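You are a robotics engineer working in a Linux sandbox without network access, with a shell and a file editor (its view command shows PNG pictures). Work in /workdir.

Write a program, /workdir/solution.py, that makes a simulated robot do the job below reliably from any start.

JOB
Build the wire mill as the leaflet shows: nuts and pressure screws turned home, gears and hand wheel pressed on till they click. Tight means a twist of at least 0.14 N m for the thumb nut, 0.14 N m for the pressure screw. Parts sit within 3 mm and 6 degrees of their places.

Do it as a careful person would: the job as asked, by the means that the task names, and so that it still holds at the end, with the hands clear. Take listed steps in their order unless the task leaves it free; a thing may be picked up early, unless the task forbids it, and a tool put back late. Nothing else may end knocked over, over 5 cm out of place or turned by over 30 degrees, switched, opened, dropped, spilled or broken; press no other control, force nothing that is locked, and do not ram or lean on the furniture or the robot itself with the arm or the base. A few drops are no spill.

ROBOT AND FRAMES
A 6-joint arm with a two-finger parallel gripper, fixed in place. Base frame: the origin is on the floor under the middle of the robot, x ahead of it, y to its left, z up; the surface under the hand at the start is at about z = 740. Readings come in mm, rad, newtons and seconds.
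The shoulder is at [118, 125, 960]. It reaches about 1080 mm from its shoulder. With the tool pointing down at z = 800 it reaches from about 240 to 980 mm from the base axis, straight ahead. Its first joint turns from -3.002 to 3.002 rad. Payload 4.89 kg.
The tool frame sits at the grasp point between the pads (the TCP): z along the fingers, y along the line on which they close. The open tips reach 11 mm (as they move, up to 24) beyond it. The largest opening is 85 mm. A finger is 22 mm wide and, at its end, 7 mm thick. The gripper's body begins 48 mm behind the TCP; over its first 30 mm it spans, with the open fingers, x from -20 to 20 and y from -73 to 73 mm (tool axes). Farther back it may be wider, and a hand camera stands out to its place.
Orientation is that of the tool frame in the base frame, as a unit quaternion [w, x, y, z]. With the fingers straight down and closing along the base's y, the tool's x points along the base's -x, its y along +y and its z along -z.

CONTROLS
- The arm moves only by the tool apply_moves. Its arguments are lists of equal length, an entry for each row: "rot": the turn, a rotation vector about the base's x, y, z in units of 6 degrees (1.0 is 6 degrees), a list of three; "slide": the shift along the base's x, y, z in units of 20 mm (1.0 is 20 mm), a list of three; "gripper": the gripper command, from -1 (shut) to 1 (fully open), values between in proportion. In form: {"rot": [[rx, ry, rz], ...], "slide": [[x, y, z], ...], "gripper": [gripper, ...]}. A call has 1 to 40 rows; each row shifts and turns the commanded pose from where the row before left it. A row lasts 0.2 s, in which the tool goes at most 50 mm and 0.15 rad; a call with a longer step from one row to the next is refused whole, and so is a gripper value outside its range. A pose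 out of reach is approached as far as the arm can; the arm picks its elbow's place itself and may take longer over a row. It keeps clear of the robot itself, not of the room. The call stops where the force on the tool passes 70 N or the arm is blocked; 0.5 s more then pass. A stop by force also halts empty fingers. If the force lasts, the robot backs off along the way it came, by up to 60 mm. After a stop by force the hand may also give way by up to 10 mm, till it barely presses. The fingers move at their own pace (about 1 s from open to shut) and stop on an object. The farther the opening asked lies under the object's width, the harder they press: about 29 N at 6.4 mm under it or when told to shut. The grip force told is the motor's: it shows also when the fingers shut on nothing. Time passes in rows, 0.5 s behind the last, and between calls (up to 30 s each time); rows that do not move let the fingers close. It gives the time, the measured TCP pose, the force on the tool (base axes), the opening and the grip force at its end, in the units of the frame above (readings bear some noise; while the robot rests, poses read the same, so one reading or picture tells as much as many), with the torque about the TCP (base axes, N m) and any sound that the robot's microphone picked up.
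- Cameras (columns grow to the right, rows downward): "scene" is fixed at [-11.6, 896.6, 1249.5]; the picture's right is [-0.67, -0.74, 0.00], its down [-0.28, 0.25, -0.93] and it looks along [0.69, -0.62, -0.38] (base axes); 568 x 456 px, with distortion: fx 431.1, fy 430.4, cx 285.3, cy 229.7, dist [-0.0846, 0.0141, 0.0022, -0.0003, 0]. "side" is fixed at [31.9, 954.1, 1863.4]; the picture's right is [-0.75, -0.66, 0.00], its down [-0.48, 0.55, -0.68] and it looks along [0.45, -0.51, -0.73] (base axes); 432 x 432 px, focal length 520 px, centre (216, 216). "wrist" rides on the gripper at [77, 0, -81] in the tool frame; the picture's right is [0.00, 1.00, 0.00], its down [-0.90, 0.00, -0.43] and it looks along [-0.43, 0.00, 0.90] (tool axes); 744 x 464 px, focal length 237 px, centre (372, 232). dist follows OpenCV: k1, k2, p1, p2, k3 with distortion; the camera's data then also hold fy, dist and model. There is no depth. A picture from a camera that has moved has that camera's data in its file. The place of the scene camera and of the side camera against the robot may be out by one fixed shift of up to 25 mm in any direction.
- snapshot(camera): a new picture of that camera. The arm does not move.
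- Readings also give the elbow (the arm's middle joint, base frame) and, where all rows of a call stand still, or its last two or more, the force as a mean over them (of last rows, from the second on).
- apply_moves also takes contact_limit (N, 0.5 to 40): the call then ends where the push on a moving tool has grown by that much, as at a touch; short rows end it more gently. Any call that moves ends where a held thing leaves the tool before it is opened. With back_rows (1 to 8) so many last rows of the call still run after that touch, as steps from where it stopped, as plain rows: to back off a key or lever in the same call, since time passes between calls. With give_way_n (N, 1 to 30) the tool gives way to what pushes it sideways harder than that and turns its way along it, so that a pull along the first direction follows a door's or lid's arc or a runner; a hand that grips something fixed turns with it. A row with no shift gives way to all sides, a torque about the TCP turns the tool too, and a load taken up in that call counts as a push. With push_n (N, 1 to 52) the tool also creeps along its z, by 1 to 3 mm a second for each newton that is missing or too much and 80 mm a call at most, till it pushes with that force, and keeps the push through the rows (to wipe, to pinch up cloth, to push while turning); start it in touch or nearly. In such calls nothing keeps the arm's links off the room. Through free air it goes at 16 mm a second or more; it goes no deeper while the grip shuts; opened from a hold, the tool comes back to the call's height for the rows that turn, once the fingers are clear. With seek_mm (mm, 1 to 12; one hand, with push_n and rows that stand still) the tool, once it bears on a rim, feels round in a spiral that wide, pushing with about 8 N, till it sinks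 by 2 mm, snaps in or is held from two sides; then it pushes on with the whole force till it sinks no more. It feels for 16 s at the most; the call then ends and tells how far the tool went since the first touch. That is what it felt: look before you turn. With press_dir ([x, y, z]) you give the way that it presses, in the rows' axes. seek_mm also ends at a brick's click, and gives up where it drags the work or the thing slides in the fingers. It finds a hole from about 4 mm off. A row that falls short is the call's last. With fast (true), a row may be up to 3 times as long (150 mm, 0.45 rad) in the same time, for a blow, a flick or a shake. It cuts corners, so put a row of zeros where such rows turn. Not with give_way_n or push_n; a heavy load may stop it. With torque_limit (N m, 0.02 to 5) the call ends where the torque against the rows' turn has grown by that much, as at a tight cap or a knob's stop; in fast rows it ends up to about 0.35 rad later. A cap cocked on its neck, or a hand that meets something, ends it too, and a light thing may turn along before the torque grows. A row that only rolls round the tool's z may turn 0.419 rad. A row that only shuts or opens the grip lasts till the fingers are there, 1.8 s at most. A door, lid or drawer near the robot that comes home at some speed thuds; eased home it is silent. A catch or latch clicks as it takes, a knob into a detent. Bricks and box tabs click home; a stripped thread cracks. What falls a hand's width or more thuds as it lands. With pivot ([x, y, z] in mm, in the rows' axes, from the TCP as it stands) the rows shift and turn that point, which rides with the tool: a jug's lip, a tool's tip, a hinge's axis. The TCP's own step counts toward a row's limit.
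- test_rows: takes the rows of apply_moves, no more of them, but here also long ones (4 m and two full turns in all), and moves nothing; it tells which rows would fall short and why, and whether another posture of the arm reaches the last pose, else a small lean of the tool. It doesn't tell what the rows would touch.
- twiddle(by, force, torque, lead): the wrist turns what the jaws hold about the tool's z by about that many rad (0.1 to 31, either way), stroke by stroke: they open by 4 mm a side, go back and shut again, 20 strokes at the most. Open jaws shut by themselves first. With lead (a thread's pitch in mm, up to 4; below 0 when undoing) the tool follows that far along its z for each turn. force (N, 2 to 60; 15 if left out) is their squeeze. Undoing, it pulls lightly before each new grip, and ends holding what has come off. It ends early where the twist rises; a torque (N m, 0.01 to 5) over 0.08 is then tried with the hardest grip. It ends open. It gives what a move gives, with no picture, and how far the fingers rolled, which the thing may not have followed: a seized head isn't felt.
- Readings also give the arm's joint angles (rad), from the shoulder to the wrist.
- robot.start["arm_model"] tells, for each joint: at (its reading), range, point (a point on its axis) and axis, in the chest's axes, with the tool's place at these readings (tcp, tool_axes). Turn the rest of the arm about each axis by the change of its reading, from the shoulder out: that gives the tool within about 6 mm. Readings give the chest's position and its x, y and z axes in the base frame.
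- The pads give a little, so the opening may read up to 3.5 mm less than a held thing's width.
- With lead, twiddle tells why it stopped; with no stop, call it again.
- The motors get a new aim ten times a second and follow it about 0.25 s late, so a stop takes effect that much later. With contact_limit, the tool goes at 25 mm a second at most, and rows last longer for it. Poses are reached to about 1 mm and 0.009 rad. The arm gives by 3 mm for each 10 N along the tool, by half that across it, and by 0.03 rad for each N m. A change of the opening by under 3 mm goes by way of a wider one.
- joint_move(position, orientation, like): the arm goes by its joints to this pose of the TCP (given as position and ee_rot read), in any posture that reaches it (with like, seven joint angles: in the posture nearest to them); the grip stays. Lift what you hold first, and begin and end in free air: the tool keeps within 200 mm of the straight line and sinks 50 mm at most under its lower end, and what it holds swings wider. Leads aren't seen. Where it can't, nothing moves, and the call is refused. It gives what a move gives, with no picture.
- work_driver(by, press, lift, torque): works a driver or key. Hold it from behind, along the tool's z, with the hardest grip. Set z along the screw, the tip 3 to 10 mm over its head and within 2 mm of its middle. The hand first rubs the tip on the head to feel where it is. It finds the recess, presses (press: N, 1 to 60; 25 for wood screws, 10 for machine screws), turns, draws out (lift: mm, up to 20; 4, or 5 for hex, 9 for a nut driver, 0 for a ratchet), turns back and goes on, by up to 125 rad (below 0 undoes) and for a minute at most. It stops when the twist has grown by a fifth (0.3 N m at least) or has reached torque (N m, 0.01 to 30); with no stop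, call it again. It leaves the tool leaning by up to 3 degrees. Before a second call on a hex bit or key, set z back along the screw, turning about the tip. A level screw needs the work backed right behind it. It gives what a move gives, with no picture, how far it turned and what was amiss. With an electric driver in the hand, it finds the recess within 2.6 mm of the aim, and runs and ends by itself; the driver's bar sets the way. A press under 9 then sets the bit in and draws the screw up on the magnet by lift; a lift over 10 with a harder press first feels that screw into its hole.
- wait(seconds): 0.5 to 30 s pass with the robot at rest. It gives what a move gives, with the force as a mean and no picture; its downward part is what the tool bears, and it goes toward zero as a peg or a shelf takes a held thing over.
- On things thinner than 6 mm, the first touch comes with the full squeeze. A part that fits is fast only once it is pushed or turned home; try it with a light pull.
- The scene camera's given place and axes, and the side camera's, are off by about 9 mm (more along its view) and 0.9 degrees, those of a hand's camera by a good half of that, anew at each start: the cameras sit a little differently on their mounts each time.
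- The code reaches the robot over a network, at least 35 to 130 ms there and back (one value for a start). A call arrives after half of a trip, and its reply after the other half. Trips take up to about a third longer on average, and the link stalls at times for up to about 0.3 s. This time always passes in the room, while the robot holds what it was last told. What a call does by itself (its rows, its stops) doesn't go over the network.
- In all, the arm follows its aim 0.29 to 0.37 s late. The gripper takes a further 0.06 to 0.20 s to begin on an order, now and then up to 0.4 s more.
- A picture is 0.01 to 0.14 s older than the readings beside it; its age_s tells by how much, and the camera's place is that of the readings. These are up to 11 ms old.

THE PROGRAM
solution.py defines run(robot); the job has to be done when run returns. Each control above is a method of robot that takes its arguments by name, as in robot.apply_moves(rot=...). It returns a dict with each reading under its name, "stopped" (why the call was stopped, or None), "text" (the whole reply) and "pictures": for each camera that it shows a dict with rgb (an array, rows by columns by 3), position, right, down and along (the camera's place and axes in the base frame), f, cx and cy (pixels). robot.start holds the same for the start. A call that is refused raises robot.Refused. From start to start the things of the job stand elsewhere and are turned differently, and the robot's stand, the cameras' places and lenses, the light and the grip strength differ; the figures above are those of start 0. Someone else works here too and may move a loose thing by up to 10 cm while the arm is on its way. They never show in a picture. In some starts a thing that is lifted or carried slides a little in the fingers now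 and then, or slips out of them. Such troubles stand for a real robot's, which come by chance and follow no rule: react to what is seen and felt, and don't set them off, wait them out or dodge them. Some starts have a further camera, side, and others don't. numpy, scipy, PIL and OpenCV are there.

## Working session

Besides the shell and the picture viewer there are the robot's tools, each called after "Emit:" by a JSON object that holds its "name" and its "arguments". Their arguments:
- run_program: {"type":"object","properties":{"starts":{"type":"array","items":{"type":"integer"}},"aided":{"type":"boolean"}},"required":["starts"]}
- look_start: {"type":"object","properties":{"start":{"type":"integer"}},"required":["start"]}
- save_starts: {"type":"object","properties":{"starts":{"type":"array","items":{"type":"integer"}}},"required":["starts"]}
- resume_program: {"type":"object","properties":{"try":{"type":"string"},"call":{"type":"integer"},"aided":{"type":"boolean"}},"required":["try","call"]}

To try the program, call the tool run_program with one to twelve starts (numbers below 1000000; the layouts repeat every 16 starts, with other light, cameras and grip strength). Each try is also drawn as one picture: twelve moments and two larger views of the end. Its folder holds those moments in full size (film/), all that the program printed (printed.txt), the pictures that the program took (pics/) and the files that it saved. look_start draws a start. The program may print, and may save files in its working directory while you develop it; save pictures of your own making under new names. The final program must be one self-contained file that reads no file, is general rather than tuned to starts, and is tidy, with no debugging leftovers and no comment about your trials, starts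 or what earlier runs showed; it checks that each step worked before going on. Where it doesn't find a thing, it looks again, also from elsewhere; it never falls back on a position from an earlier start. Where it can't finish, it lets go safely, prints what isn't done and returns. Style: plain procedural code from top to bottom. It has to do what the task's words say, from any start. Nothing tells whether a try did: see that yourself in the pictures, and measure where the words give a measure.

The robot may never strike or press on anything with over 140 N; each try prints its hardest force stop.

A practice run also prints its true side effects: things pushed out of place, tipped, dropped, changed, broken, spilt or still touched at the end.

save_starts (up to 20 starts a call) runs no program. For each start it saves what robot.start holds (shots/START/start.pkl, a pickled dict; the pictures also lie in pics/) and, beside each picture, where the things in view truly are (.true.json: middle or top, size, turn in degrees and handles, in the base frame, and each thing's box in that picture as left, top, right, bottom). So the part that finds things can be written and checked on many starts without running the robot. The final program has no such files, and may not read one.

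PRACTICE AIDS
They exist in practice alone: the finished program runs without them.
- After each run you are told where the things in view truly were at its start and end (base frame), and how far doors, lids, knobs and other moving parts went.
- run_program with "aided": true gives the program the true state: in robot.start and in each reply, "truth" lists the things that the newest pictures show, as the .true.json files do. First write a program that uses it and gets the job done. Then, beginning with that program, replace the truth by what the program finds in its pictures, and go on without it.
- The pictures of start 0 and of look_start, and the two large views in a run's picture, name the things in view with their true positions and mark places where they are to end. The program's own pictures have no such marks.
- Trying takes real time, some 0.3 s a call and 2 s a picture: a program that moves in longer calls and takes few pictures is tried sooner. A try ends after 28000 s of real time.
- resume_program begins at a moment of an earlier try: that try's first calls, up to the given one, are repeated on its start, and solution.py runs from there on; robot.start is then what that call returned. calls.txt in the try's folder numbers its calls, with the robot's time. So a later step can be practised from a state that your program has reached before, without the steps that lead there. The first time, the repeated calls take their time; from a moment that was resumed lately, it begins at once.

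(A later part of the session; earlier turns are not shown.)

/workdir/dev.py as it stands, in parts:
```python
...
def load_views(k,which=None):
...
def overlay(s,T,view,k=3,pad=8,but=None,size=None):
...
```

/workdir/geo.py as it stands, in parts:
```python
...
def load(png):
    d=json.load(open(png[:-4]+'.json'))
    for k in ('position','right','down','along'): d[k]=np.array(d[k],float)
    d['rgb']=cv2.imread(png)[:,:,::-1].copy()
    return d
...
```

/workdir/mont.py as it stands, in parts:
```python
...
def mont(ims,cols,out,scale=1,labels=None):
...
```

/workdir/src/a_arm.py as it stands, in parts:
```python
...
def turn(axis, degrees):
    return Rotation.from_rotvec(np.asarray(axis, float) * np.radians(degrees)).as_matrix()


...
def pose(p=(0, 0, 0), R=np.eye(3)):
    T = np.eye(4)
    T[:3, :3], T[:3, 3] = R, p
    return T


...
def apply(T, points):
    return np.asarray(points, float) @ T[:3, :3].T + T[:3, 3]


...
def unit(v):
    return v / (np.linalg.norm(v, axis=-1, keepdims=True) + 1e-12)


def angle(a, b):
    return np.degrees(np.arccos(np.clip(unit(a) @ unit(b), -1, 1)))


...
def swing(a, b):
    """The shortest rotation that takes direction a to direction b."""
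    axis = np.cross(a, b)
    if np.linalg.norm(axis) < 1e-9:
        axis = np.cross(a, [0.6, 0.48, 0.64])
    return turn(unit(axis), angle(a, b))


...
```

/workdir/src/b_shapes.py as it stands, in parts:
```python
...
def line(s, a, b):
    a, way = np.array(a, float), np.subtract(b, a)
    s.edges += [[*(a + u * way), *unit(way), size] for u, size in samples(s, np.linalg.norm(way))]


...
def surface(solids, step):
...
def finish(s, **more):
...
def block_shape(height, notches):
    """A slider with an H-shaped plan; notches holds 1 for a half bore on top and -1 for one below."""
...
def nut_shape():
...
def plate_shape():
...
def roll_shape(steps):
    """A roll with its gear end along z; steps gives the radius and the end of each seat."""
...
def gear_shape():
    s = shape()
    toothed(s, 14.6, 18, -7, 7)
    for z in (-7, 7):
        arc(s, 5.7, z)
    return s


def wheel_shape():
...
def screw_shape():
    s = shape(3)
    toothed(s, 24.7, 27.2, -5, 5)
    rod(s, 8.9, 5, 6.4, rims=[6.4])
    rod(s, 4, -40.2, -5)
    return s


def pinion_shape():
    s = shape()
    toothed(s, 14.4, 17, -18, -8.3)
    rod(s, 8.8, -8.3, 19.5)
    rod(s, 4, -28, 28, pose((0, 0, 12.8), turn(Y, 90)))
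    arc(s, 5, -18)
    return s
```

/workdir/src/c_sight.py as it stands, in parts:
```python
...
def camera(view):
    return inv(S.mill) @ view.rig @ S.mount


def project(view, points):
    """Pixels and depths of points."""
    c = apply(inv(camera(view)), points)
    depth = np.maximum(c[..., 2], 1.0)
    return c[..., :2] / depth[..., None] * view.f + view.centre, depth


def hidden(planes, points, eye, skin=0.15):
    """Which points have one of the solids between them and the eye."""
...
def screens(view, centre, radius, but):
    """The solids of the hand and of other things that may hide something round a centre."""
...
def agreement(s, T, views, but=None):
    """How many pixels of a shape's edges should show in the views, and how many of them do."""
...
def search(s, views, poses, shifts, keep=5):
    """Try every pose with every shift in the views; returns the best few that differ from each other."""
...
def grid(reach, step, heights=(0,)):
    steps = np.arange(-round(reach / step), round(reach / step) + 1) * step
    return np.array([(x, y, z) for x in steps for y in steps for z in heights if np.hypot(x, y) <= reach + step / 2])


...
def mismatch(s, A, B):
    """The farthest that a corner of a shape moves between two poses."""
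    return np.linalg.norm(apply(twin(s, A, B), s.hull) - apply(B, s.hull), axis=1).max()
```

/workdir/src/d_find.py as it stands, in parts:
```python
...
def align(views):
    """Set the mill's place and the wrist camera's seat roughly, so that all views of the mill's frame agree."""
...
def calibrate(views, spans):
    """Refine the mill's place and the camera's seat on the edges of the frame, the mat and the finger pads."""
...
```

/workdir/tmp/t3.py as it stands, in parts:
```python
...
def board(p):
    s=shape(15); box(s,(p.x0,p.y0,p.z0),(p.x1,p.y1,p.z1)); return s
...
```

```bash
cd /workdir
cat > src/e_parts.py <<'E'


# ---------------------------------------------------------------- the parts and how they may lie

def distinct(s, rotations, degrees):
    """Those of the rotations that make the shape look different from each other."""
    kept = np.zeros((0, 3, 3))
    for R in rotations:
        same = R @ np.array(s.twins)
        close = kept[:, :, 2] @ same[:, :, 2].T if s.round else (np.einsum("aij,bij->ab", kept, same) - 1) / 2
        if not (close > np.cos(np.radians(degrees))).any():
            kept = np.concatenate([kept, R[None]])
    return kept


def rests(s):
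    """The directions in a shape that point up when it lies still on a level surface."""
    mass = np.average([c.mean(0) for c in s.solids], axis=0, weights=[ConvexHull(c).volume for c in s.solids])
    ups = []
    for up in -np.unique(ConvexHull(s.hull).equations[:, :3].round(4), axis=0):
        near = np.array([swing(Z, up) @ turn(Z, a) @ turn(X, 5) @ Z for a in range(0, 360, 30)] + [unit(up)])
        heights = ((mass - s.hull) @ near.T).max(0)
        if heights[-1] < heights.min() + 0.02:
            ups.append(unit(up))
    return np.array(ups)


def kind(s, colour, twins, round=False):
    finish(s, colour=colour, round=round, twins=[HALF_TURNS[i] for i in twins])
    s.rests = rests(s)
    s.flat = distinct(s, [turn(Z, yaw) @ swing(up, Z) for up in s.rests for yaw in range(0, 360, 10)], 7)
    return s


KINDS = {"bearing": kind(block_shape(16.6, [1]), "gold", [0, 1]),
         "red block": kind(block_shape(32.5, [1, -1]), "red", [0, 1, 2, 3]),
         "black block": kind(block_shape(22.5, [-1]), "black", [0, 1]),
         "top plate": kind(plate_shape(), "blue", [0, 1]),
         "pinion": kind(pinion_shape(), "gold", [0, 1]),
         "thumb nut": kind(nut_shape(), "gold", [0], True),
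         "pressure screw": kind(screw_shape(), "steel", [0], True),
         "grooved roll": kind(roll_shape([(5.5, 72.7), (4, 90)]), "steel", [0], True),
         "plain roll": kind(roll_shape([(5.5, 70)]), "steel", [0], True),
         "white gear": kind(gear_shape(), "white", [0, 2], True),
         "black gear": kind(gear_shape(), "black", [0, 2], True),
         "hand wheel": kind(wheel_shape(), "black", [0])}


def ground(points):
    """The height of the board or the table under points."""
    return np.where(((points[..., :2] > BOARD[0, :2]) & (points[..., :2] < BOARD[1, :2])).all(-1), 0.0, TABLE)


def lowest(s, R):
    return (s.hull @ R[2]).min()


def standing(s, R, xy, level):
    return pose((xy[0], xy[1], level - lowest(s, R)), R)


def lying_flat(s, T, within):
    """The pose nearest to T in which the shape rests level on the board or the table, if one is that near."""
    ups = s.rests @ T[:3, :3].T
    up = ups[ups[:, 2].argmax()]
    if s.round:
        side = unit(np.cross(Z, T[:3, 2]) + 1e-6)
        leans = np.degrees(np.arccos(np.clip(s.rests[:, 2], -1, 1))) - angle(T[:3, 2], Z)
        up = turn(side, -leans[abs(leans).argmin()]) @ Z
    R = swing(up, Z) @ T[:3, :3]
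    for level in (0, TABLE):
        flat = standing(s, R, T[:2, 3], level)
        if mismatch(s, flat, T) < within:
            return flat
    return None


def tilted_guesses(s, xy):
    """Poses that lean on a rim of the board, if one is near."""
    poses = []
    for (axis, out), (side, sign) in product(enumerate((X, Y)), enumerate((-1, 1))):
        if abs(xy[axis] - BOARD[side, axis] - 8 * sign) < s.radius + 4:
            poses += [standing(s, turn(np.cross(Z, sign * out), lean) @ R, xy, TABLE)
                      for lean in (18, 31, 44) for R in s.flat if s.round or abs(R[2, 2]) > 0.9]
    return poses


def judge(s, T, views, but):
    """How well the views and the ground bear out a pose: a score that grows with the evidence, and a share."""
    due, found = agreement(s, T, views, but)
    points = apply(T, s.skin)
    sunk = min((ground(points) - points[:, 2]).max(), max(TABLE - points[:, 2].min(), buried(points)))
    doubt = 1 / (1 + (max(0.0, sunk - 1) / 3) ** 2)
    return found * doubt - 0.35 * due, found * doubt / (due + 40)


def buried(points):
    """How deep points reach into the board."""
    return np.minimum(points - (BOARD[0] - 50 * Z), BOARD[1] - points).min(1).max()


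def settle(s, T, views, but=None, spans=(5, 4, 3, 2, 1.5)):
    """Fit a pose to the views, lying flat where that is as good. Returns its score, its share and the pose."""
    T = fit(s, T, views, spans, but=but)
    free, flat = (*judge(s, T, views, but), T), lying_flat(s, T, 3.0)
    if flat is None:
        return free
    flat = fit(s, flat, views, (2, 1.5), (3, 3, 1e-3, 1e-3, 1e-3, 10), but=but)
    score, share = judge(s, flat, views, but)
    return (max(score, free[0]), share, flat) if share > free[1] - 0.04 else free


def best_views(views, p, n, but=None):
    """The n views that show a place largest and from different sides."""
    marks, options, chosen = p + grid(10, 10), [], []
    for view in views:
        eye, (uv, depth) = camera(view)[:3, 3], project(view, marks)
        clear = (uv > 12).all(1) & (uv < view.size - 12).all(1) & (depth > 40)
        if clear.mean() > 0.6:
            clear &= ~hidden(screens(view, p, 12, but), marks, eye)
            options.append([clear.mean() ** 3 / np.linalg.norm(eye - p), unit(eye - p), view, clear.mean()])
    options = [option for option in options if option[3] > 0.5]
    while options and len(chosen) < n:
        options.sort(key=lambda option: option[0])
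        _, direction, view, _ = options.pop()
        chosen.append(view)
        for option in options:
            option[0] *= min(1, 0.5 + angle(option[1], direction) / 50)
    return chosen


def identify(s, p, views, anyhow=False, but=None):
    """The best pose for a shape near a point, as settle gives it. anyhow tries all turns and heights."""
    reach, step = 10 + s.radius / 8, s.radius / 11
    if anyhow:
        turns = distinct(s, [swing(up, Z) if yaw == 0 else turn(Z, yaw) @ swing(up, Z)
                             for up in SPIRAL for yaw in range(0, 360, 18)], 14)
        groups = [([pose(p, R) for R in turns], grid(reach - 2, 1.4 * step, np.arange(-3, 4) * 1.4 * step))]
    else:
        levels = np.unique(ground(p + grid(reach + 6, 4)))
        groups = [([standing(s, R, p, 0) for R in s.flat], grid(reach, step, levels)),
                  (tilted_guesses(s, p), grid(reach, step))]
    guesses = [T for poses, shifts in groups if poses for T in search(s, views[:3], poses, shifts, 4)]
    return max((settle(s, T, views, but) for T in guesses), key=lambda result: result[0])
E
cat >> dev.py <<'E'
TN={'bronze_bearing':'bearing','red_spring_block':'red block','black_pressure_block':'black block','top_plate':'top plate','brass_pinion':'pinion','thumb_nut':'thumb nut','pressure_screw':'pressure screw','hand_wheel':'hand wheel','black_steel_gear':'black gear'}
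CAL=pickle.load(open('/workdir/tmp/cal.pkl','rb'))
def desc(T): return f'{T[:3,3].round(1)} z{T[:3,2].round(2)} x{T[:3,0].round(2)}'
E
cat > tmp/t6.py <<'E'
t0=__import__('time').time()
exec(open('/workdir/dev.py').read())
print('load',time.time()-t0,{n:(len(s.rests),len(s.flat),len(s.edges),len(s.solids)) for n,s in KINDS.items()})
rng=np.random.default_rng(0); O=[];L=[];R={}
for k in map(int,sys.argv[1:]):
    S.mill,S.mount=CAL[k]; V=load_views(k); S.things=[Bag(shape=FRAME,pose=np.eye(4)),Bag(shape=MAT,pose=np.eye(4))]
    for i in range(15,len(V),2):
        n=TN[V[i].tag]; s=KINDS[n]
        if n in('hand wheel','black gear'): continue
        p=V[i].at+np.r_[rng.uniform(-5,5,2),0]+(Z*17 if n=='pressure screw' else 0); t=time.time()
        W=best_views(V[:15],p,4); sc,sh,T=identify(s,p,W); t=time.time()-t
        W2=best_views(V,p,4); sc2,sh2,T2=identify(s,p,W2); e=mismatch(s,T,T2); R[k,i]=(n,T2,sh2)
        if e>1.2 or sh<.4: print(k,n,len(W),f'{sh:.2f} {sh2:.2f} err {e:.1f} t {t:.1f}',V[i].at,desc(T),desc(T2))
        O.append(overlay(s,T,W2[0],size=170)); L.append(f'{k} {sh:.2f} {e:.1f} {t:.1f}s')
mont(O,11,'tmp/a.png',1,L)
E
python3 tmp/t6.py 0 4 7 8 10 11
```

```text
load 3.553903341293335 {'bearing': (6, 108, 214, 10), 'red block': (6, 54, 312, 10), 'black block': (6, 108, 238, 10), 'top plate': (18, 324, 282, 3), 'pinion': (16, 216, 235, 3), 'thumb nut': (38, 56, 134, 2), 'pressure screw': (38, 74, 253, 3), 'grooved roll': (20, 38, 144, 5), 'plain roll': (20, 38, 130, 4), 'white gear': (20, 19, 192, 1), 'black gear': (20, 19, 192, 1), 'hand wheel': (29, 972, 176, 3)}
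0 pressure screw 4 0.40 0.32 err 0.1 t 0.8 [  83. -197.   23.] [  83.2 -197.3   40.2] z[-0.  0.  1.] x[1.   0.07 0.  ] [  83.2 -197.1   40.2] z[-0. -0.  1.] x[ 1.   -0.06  0.  ]
0 black block 4 0.72 0.79 err 1.3 t 0.4 [ -26. -134.   11.] [ -26.3 -134.2   11.2] z[0. 0. 1.] x[-0.49  0.87 -0.  ] [ -25.9 -133.8   12.1] z[-0.01 -0.01  1.  ] x[-0.5   0.87  0.  ]
0 thumb nut 4 0.43 0.35 err 25.0 t 0.6 [-208.    9.   -1.] [-198.2    2.7   11. ] z[-1.   -0.04 -0.  ] x[ 0.   -0.07  1.  ] [-205.8    6.5   -1.1] z[ 0.05 -1.   -0.  ] x[-0.19 -0.01  0.98]
0 thumb nut 4 0.77 0.79 err 1.3 t 0.3 [-94.  73.   7.] [-94.1  72.9   6.8] z[0. 0. 1.] x[ 1.  0. -0.] [-93.9  73.2   7.7] z[-0.02 -0.02  1.  ] x[ 1.   -0.    0.02]
4 pinion 4 0.39 0.50 err 2.4 t 0.3 [ -65. -432.    1.] [ -65.3 -431.7    0. ] z[-0.05 -0.97 -0.22] x[-0.98  0.01  0.18] [ -65.4 -431.6    0.5] z[-0.05 -0.98 -0.21] x[-0.97  0.    0.23]
4 pressure screw 4 0.38 0.32 err 0.2 t 0.7 [  80. -262.   23.] [  80.  -262.2   40.2] z[-0.  0.  1.] x[1.   0.03 0.  ] [  79.8 -262.4   40.2] z[-0.  0.  1.] x[ 1.   -0.07  0.  ]
7 pinion 4 0.44 0.53 err 4.7 t 1.5 [-188.2  -63.    19. ] [-189.   -62.8   18. ] z[-0.  0.  1.] x[ 0.95  0.33 -0.  ] [-189.2  -63.    18. ] z[-0.  0.  1.] x[0.88 0.47 0.  ]
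8 bearing 4 0.61 0.62 err 1.3 t 0.6 [-24. 251.   8.] [-24.1 251.3   9.2] z[-0.02 -0.01  1.  ] x[-0.19  0.98  0.01] [-23.9 251.3   8.3] z[-0.  0.  1.] x[-0.2   0.98 -0.  ]
10 pinion 3 0.55 0.37 err 3.6 t 1.1 [-205. -400.    7.] [-205.1 -400.1    6. ] z[ 0. -0.  1.] x[ 0.92  0.39 -0.  ] [-204.9 -400.     6. ] z[-0. -0.  1.] x[0.87 0.5  0.  ]
10 thumb nut 4 0.37 0.51 err 21.0 t 1.0 [-210.  307.   -1.] [-205.8  303.2   -1. ] z[-0.03 -1.    0.  ] x[-0.31  0.01  0.95] [-209.4  306.7   -1.1] z[-1.   -0.01  0.  ] x[ 0.   -0.16  0.99]
11 pressure screw 4 0.27 0.29 err 1.0 t 0.7 [  -7. -114.   23.] [  -6.8 -115.    40.2] z[-0.  0.  1.] x[1.   0.05 0.  ] [  -7.  -114.    40.2] z[-0.  0.  1.] x[1.   0.05 0.  ]
```

View /workdir/tmp/a.png

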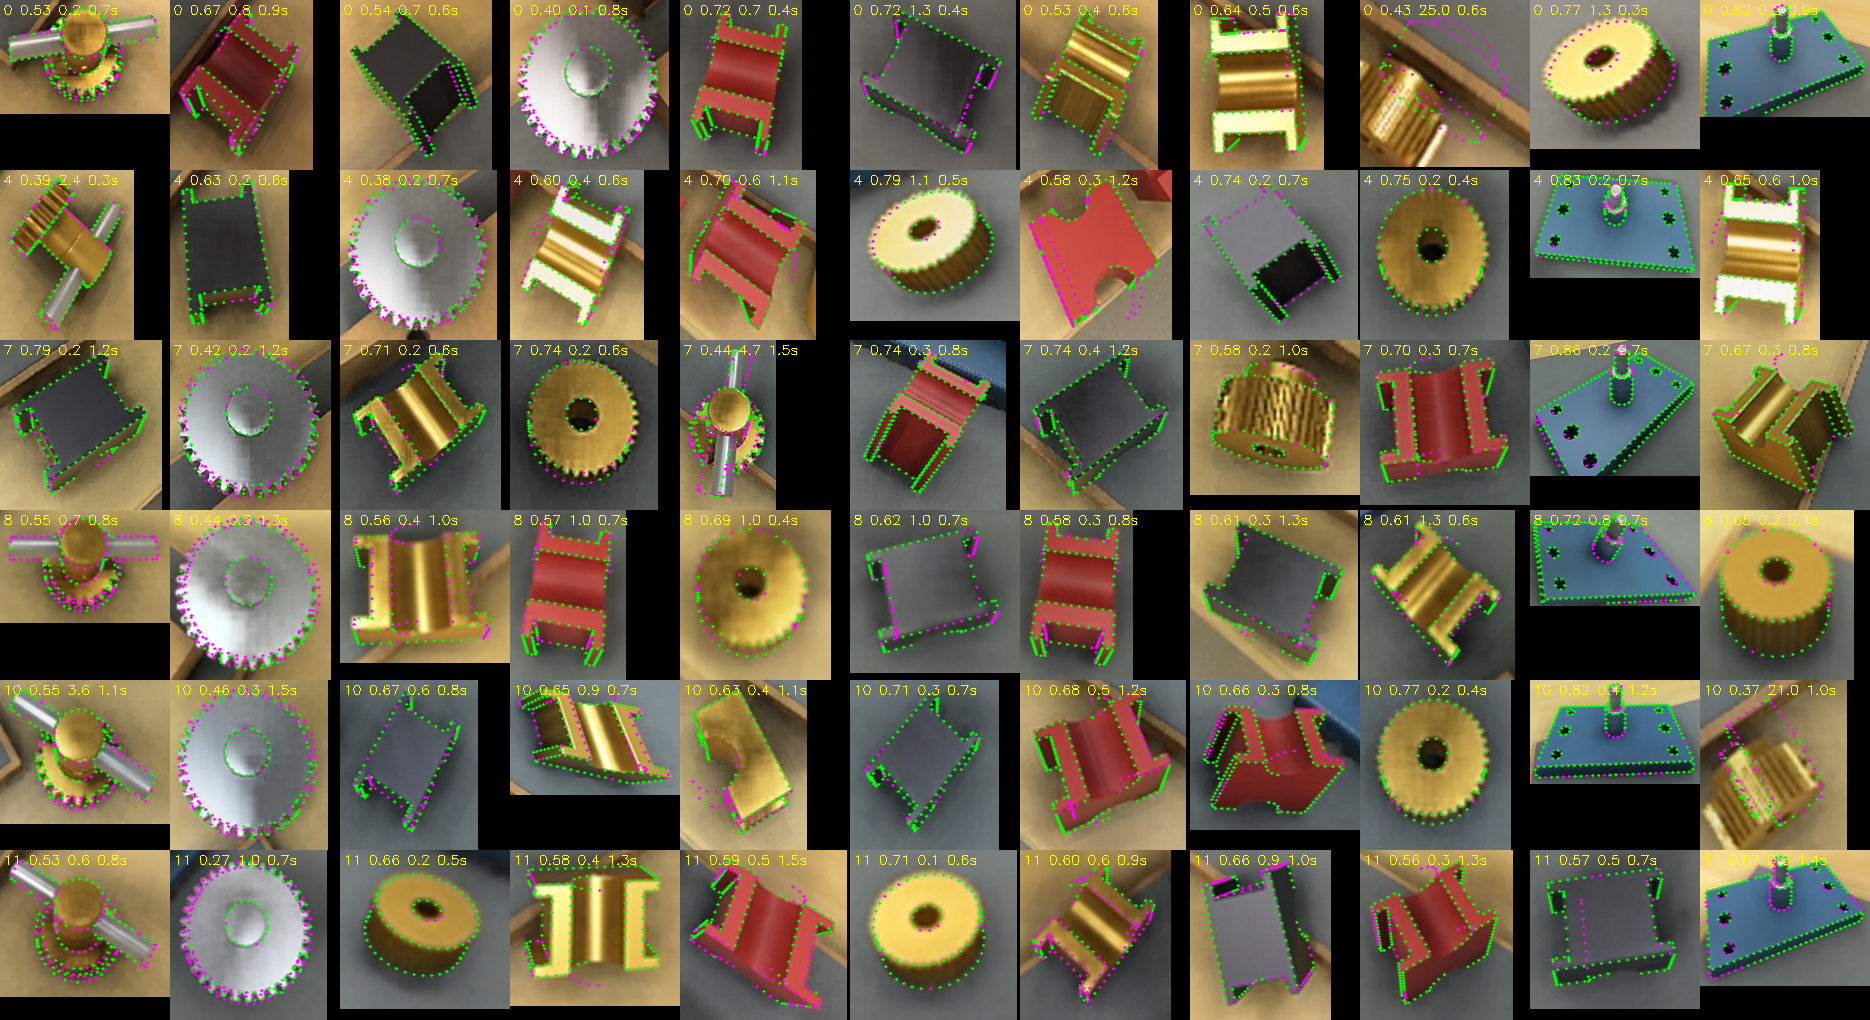

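```bash
cd /workdir && cat > tmp/t7.py <<'E'
exec(open('/workdir/dev.py').read())
R={}
for k in range(16):
    S.mill,S.mount=CAL[k]; V=load_views(k); S.things=[Bag(shape=FRAME,pose=np.eye(4)),Bag(shape=MAT,pose=np.eye(4))]; R[k]=[]
    for i in range(15,len(V),2):
        n=TN[V[i].tag]; s=KINDS[n]
        if n in('hand wheel','black gear'): continue
        p=V[i].at+(Z*17 if n=='pressure screw' else 0)
        sc,sh,T=identify(s,p,best_views(V,p,4)); R[k].append((n,T,sh,V[i].at))
        e=np.linalg.norm((T[:3,3]-V[i].at)[:2])
        if e>2.5 or sh<.4 and n!='pressure screw': print(k,n,round(sh,2),V[i].at,desc(T))
pickle.dump(R,open('tmp/poses.pkl','wb'))
E
python3 tmp/t7.py
cat > tmp/t8.py <<'E'
exec(open('/workdir/dev.py').read())
R=pickle.load(open('tmp/poses.pkl','rb')); C={}
def px(v,P):
    uv,d=project(v,P); ok=(d>40)&(uv>2).all(1)&(uv<v.size-3).all(1); ok&=~hidden(screens(v,P.mean(0),400,None),P,camera(v)[:3,3],1)
    u=uv[ok].round().astype(int); return v.rgb[u[:,1],u[:,0]].astype(float)
rng=np.random.default_rng(0)
for k in range(16):
    S.mill,S.mount=CAL[k]; V=load_views(k,range(15)); S.things=[Bag(shape=FRAME,pose=np.eye(4)),Bag(shape=MAT,pose=np.eye(4))]; ms=[]
    for v in V:
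        m=px(v,rng.uniform((-190,-370,0),(100,350,0),(400,3))); mat=np.median(m,0); ms.append(mat)
        def add(n,c): C.setdefault(n,[]).append(np.log((c+6)/(mat+6)))
        add('mat',m[:40]); add('table',px(v,rng.uniform((-240,-450,-12),(-200,420,-12),(60,3)))); add('rim',px(v,rng.uniform((-195,-380,-8),(-195,360,-1),(40,3))))
        add('rack',px(v,rng.uniform((37,-355,3),(37.1,-225,28),(20,3))))
        for n,T,sh,at in R[k]: add(n,px(v,apply(T,KINDS[n].skin[::max(1,len(KINDS[n].skin)//30)]*.6)))
        add('white',px(v,[-150,-345,20]+rng.uniform(-5,5,(20,3)))); add('roll',px(v,[-75,275,22]+rng.uniform(-10,10,(20,3))))
    if k<4: print(np.array(ms)[:,1])
O=[]
for n in C:
    c=np.vstack(C[n]); h=np.histogram2d(-c[:,1],c[:,1]-c[:,2],(130,130),((-1.2,2),(-.6,2)))[0]; h2=np.histogram2d(c[:,1]-c[:,0],c[:,1]-c[:,2],(130,130),((-1.6,1),(-.6,2)))[0]
    im=np.hstack([h,h2]); im=cv2.applyColorMap(cv2.resize((255*(im/im.max())**.3).astype(np.uint8),None,fx=1.7,fy=1.7),cv2.COLORMAP_INFERNO)
    for a in (0,.5,1,1.5):
        for o in(0,221): cv2.line(im,(o+int((a+.6)*85),0),(o+int((a+.6)*85),221),(90,90,0))
    for a in (-1,-.5,0,.5,1): cv2.line(im,(0,int((a+1.2)*69)),(221,int((a+1.2)*69)),(90,90,0) if a else (200,200,0)); cv2.line(im,(221,int((a+1.6)*85)),(442,int((a+1.6)*85)),(90,90,0) if a else (200,200,0))
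    O.append(im)
mont(O,4,'tmp/a.png',1,list(C))
E
python3 tmp/t8.py
```

```text
0 thumb nut 0.42 [-208.    9.   -1.] [-206.3    5.7   -0. ] z[-0.06 -1.    0.07] x[0.12 0.06 0.99]
10 pinion 0.39 [-205. -400.    7.] [-204.9 -400.1    6. ] z[-0. -0.  1.] x[0.86 0.52 0.  ]
10 thumb nut 0.39 [-210.  307.   -1.] [-206.5  303.3   -1.2] z[ 0.01 -1.    0.  ] x[0.18 0.   0.98]
[142.  132.  116.5 129.  135.5 131.  137.  133.  132.  132.  134.  118.  114.  118.  138.5]
[107.  105.   83.5 122.  112.5 120.  115.  112.  108.  111.  106.  106.  102.  109.5 107. ]
[132.  138.  108.  153.  136.  125.  139.  140.  131.  133.5 146.  120.  137.  121.  135. ]
[123.  108.   96.  118.  103.  105.  113.  111.  114.  120.  118.  100.   98.  101.5  93. ]
```

View /workdir/tmp/a.png

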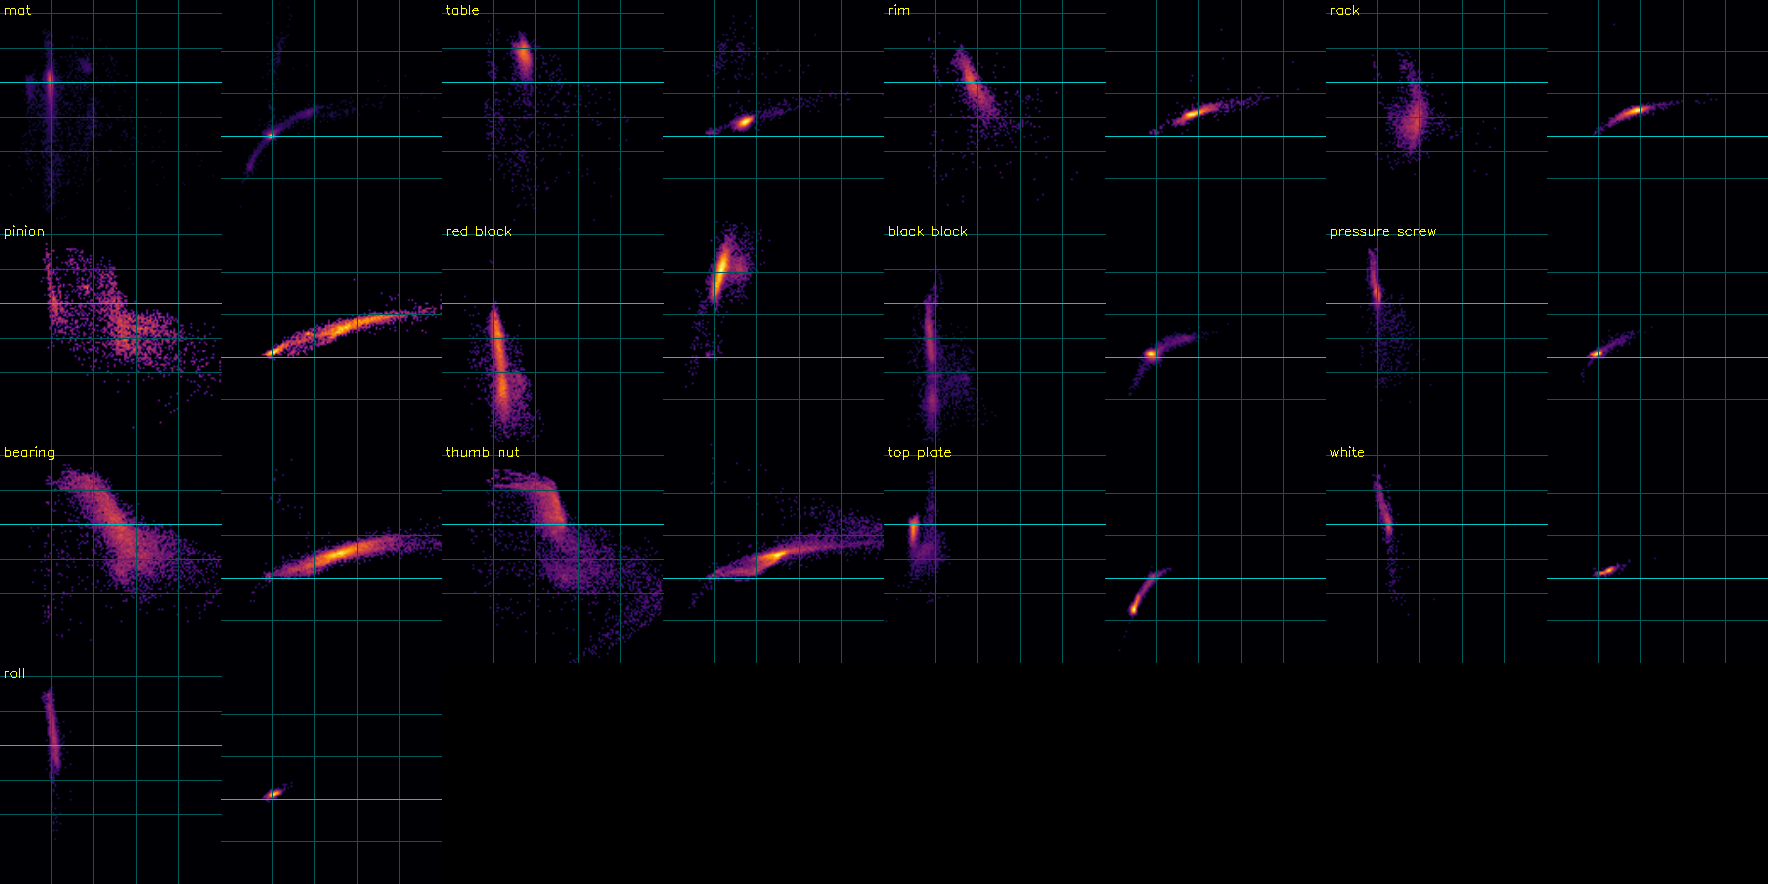

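```bash
cd /workdir && ls && wc src/* && cat src/0_head.py src/a_arm.py
```

```text
__pycache__
ba.py
collect.py
dev.py
geo.py
mdl.py
mont.py
pics
pr.sh
runs
shots
solution.py
src
start0
tmp
xl2.py
xlib.py
   10    44   340 src/0_head.py
  152   751  5481 src/a_arm.py
  220  1084  7011 src/b_shapes.py
  250  1842 12893 src/c_sight.py
   41   278  2132 src/d_find.py
  144   921  6557 src/e_parts.py
  817  4920 34414 total
"""Builds the wire mill from its parts, as the leaflet shows."""
from itertools import combinations, product
from types import SimpleNamespace as Bag

import cv2
import numpy as np
from scipy.linalg import block_diag
from scipy.optimize import least_squares
from scipy.spatial import ConvexHull
from scipy.spatial.transform import Rotation

# ---------------------------------------------------------------- poses
# Poses are 4x4 matrices in mm. Once the mill is found, all of them are in the mill's frame: the origin is
# under the middle of the mill on the mat, x points away from the robot and y runs along the rolls.

X, Y, Z = np.eye(3)
DOWN = np.diag([-1.0, 1.0, -1.0])
S = Bag()  # the robot's state and what is known about the bench


class Trouble(Exception):
    """A step did not work out; the message says why."""


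def turn(axis, degrees):
    return Rotation.from_rotvec(np.asarray(axis, float) * np.radians(degrees)).as_matrix()


def rotvec(R):
    return Rotation.from_matrix(R).as_rotvec()


def pose(p=(0, 0, 0), R=np.eye(3)):
    T = np.eye(4)
    T[:3, :3], T[:3, 3] = R, p
    return T


def inv(T):
    return pose(-T[:3, :3].T @ T[:3, 3], T[:3, :3].T)


def apply(T, points):
    return np.asarray(points, float) @ T[:3, :3].T + T[:3, 3]


def shifted(T, by):
    return pose(T[:3, 3] + by, T[:3, :3])


def unit(v):
    return v / (np.linalg.norm(v, axis=-1, keepdims=True) + 1e-12)


def angle(a, b):
    return np.degrees(np.arccos(np.clip(unit(a) @ unit(b), -1, 1)))


def apart(A, B):
    """Distance in mm and angle in degrees between two poses."""
    return np.linalg.norm(A[:3, 3] - B[:3, 3]), np.degrees(np.linalg.norm(rotvec(A[:3, :3] @ B[:3, :3].T)))


def swing(a, b):
    """The shortest rotation that takes direction a to direction b."""
    axis = np.cross(a, b)
    if np.linalg.norm(axis) < 1e-9:
        axis = np.cross(a, [0.6, 0.48, 0.64])
    return turn(unit(axis), angle(a, b))


def hand(yaw, lean=0.0):
    """Tool axes pointing down, leaning away from the camera's side by lean and turned by yaw."""
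    return turn(Z, yaw) @ turn(Y, -lean) @ DOWN


# ---------------------------------------------------------------- the arm

def measure_arm(start):
    model = start["arm_model"]
    point, axis = np.array(model["point"]), np.array(model["axis"])

    def link(i, j):
        return np.linalg.norm(np.cross(point[j] - point[i], axis[1]))

    S.arm = Bag(base=point[0] + start["chest position"], side=(point[6] - point[0]) @ axis[1],
                stretch=link(1, 3) + link(3, 4), wrist=(point[6] - point[5]) @ -axis[5],
                tool=np.linalg.norm(point[6] - model["tcp"]) + (point[6] - point[5]) @ axis[6],
                roll=model["range"][6][1])


def joints(T):
    """Spare reach in mm, base angle, wrist bend and wrist roll in rad that a tool pose takes."""
    T = S.mill @ T
    z = T[:3, 2]
    c = T[:3, 3] - S.arm.tool * z - S.arm.base
    base = np.arctan2(c[1], c[0]) - np.arcsin(min(1, S.arm.side / np.hypot(c[0], c[1])))
    n = np.array([-np.sin(base), np.cos(base), 0])
    e = unit(np.cross(z, n))
    spare = S.arm.stretch - np.linalg.norm(c - S.arm.side * n - S.arm.wrist * e)
    return spare, base, np.arccos(np.clip(z @ n, -1, 1)), np.arctan2(np.cross(-e, T[:3, 0]) @ z, -e @ T[:3, 0])


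def reachable(T, spare=12.0):
    left, _, bend, roll = joints(T)
    return spare < left < 520 and 0.4 < bend < np.pi - 0.4 and abs(roll) < S.arm.roll - 0.15


def unwound_yaw(T):
    """The tool's yaw in degrees, counted on as the wrist is wound."""
    _, base, _, roll = joints(T)
    R = swing(T[:3, 2], -Z) @ T[:3, :3]
    near = np.degrees(base - roll - np.arctan2(S.mill[1, 0], S.mill[0, 0]))
    return near + (np.degrees(np.arctan2(-R[0, 1], R[1, 1])) - near + 180) % 360 - 180


def between(A, B, step, degrees):
    """Poses from A on to B: a straight line, with the wrist turning the way that its range allows."""
    a, b = unwound_yaw(A), unwound_yaw(B)
    la, lb = rotvec(swing(-Z, A[:3, 2])), rotvec(swing(-Z, B[:3, 2]))
    spin = np.hypot(b - a, np.degrees(np.linalg.norm(lb - la)))
    n = int(max(1, np.ceil(apart(A, B)[0] / step), np.ceil(spin / degrees)))
    return [pose(A[:3, 3] + u * (B[:3, 3] - A[:3, 3]),
                 Rotation.from_rotvec(la + u * (lb - la)).as_matrix() @ hand(a + u * (b - a)))
            for u in np.arange(1, n + 1) / n]


def take(reply):
    """Keep the readings of a reply."""
    w, x, y, z = reply["ee_rot"]
    S.reply, S.gap = reply, reply["finger_gap"]
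    S.tool = inv(S.mill) @ pose(reply["position"], Rotation.from_quat([x, y, z, w]).as_matrix())
    S.force = S.mill[:3, :3].T @ (reply.get("mean force") or reply["contact_force"])
    return reply["stopped"]


def follow(poses, gaps=None, **options):
    """Run one row for each pose, starting from the measured one. Returns why it stopped early, or None."""
    gaps = [S.asked] * len(poses) if gaps is None else gaps
    R, chain = S.mill[:3, :3], [S.tool] + list(poses)
    slide = [(R @ (B[:3, 3] - A[:3, 3]) / 20).round(6).tolist() for A, B in zip(chain, poses)]
    rot = [(R @ rotvec(B[:3, :3] @ A[:3, :3].T) / np.radians(6)).round(6).tolist() for A, B in zip(chain, poses)]
    gripper = [float(np.clip(gap / 42.5 - 1, -1, 1)) for gap in gaps]
    S.asked = gaps[-1]
    for i in range(0, len(poses), 40):
        rows = slice(i, i + 40)
        stopped = take(S.robot.apply_moves(slide=slide[rows], rot=rot[rows], gripper=gripper[rows], **options))
        if stopped:
            return stopped
    return None


def move(*goals, step=42.0, degrees=7.5, **options):
    """Go through the given poses in straight lines."""
    poses = []
    for A, B in zip([S.tool] + list(goals), goals):
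        poses += between(A, B, step, degrees)
    return follow(poses, **options)


def grip(gap):
    follow([S.tool], [gap])
```

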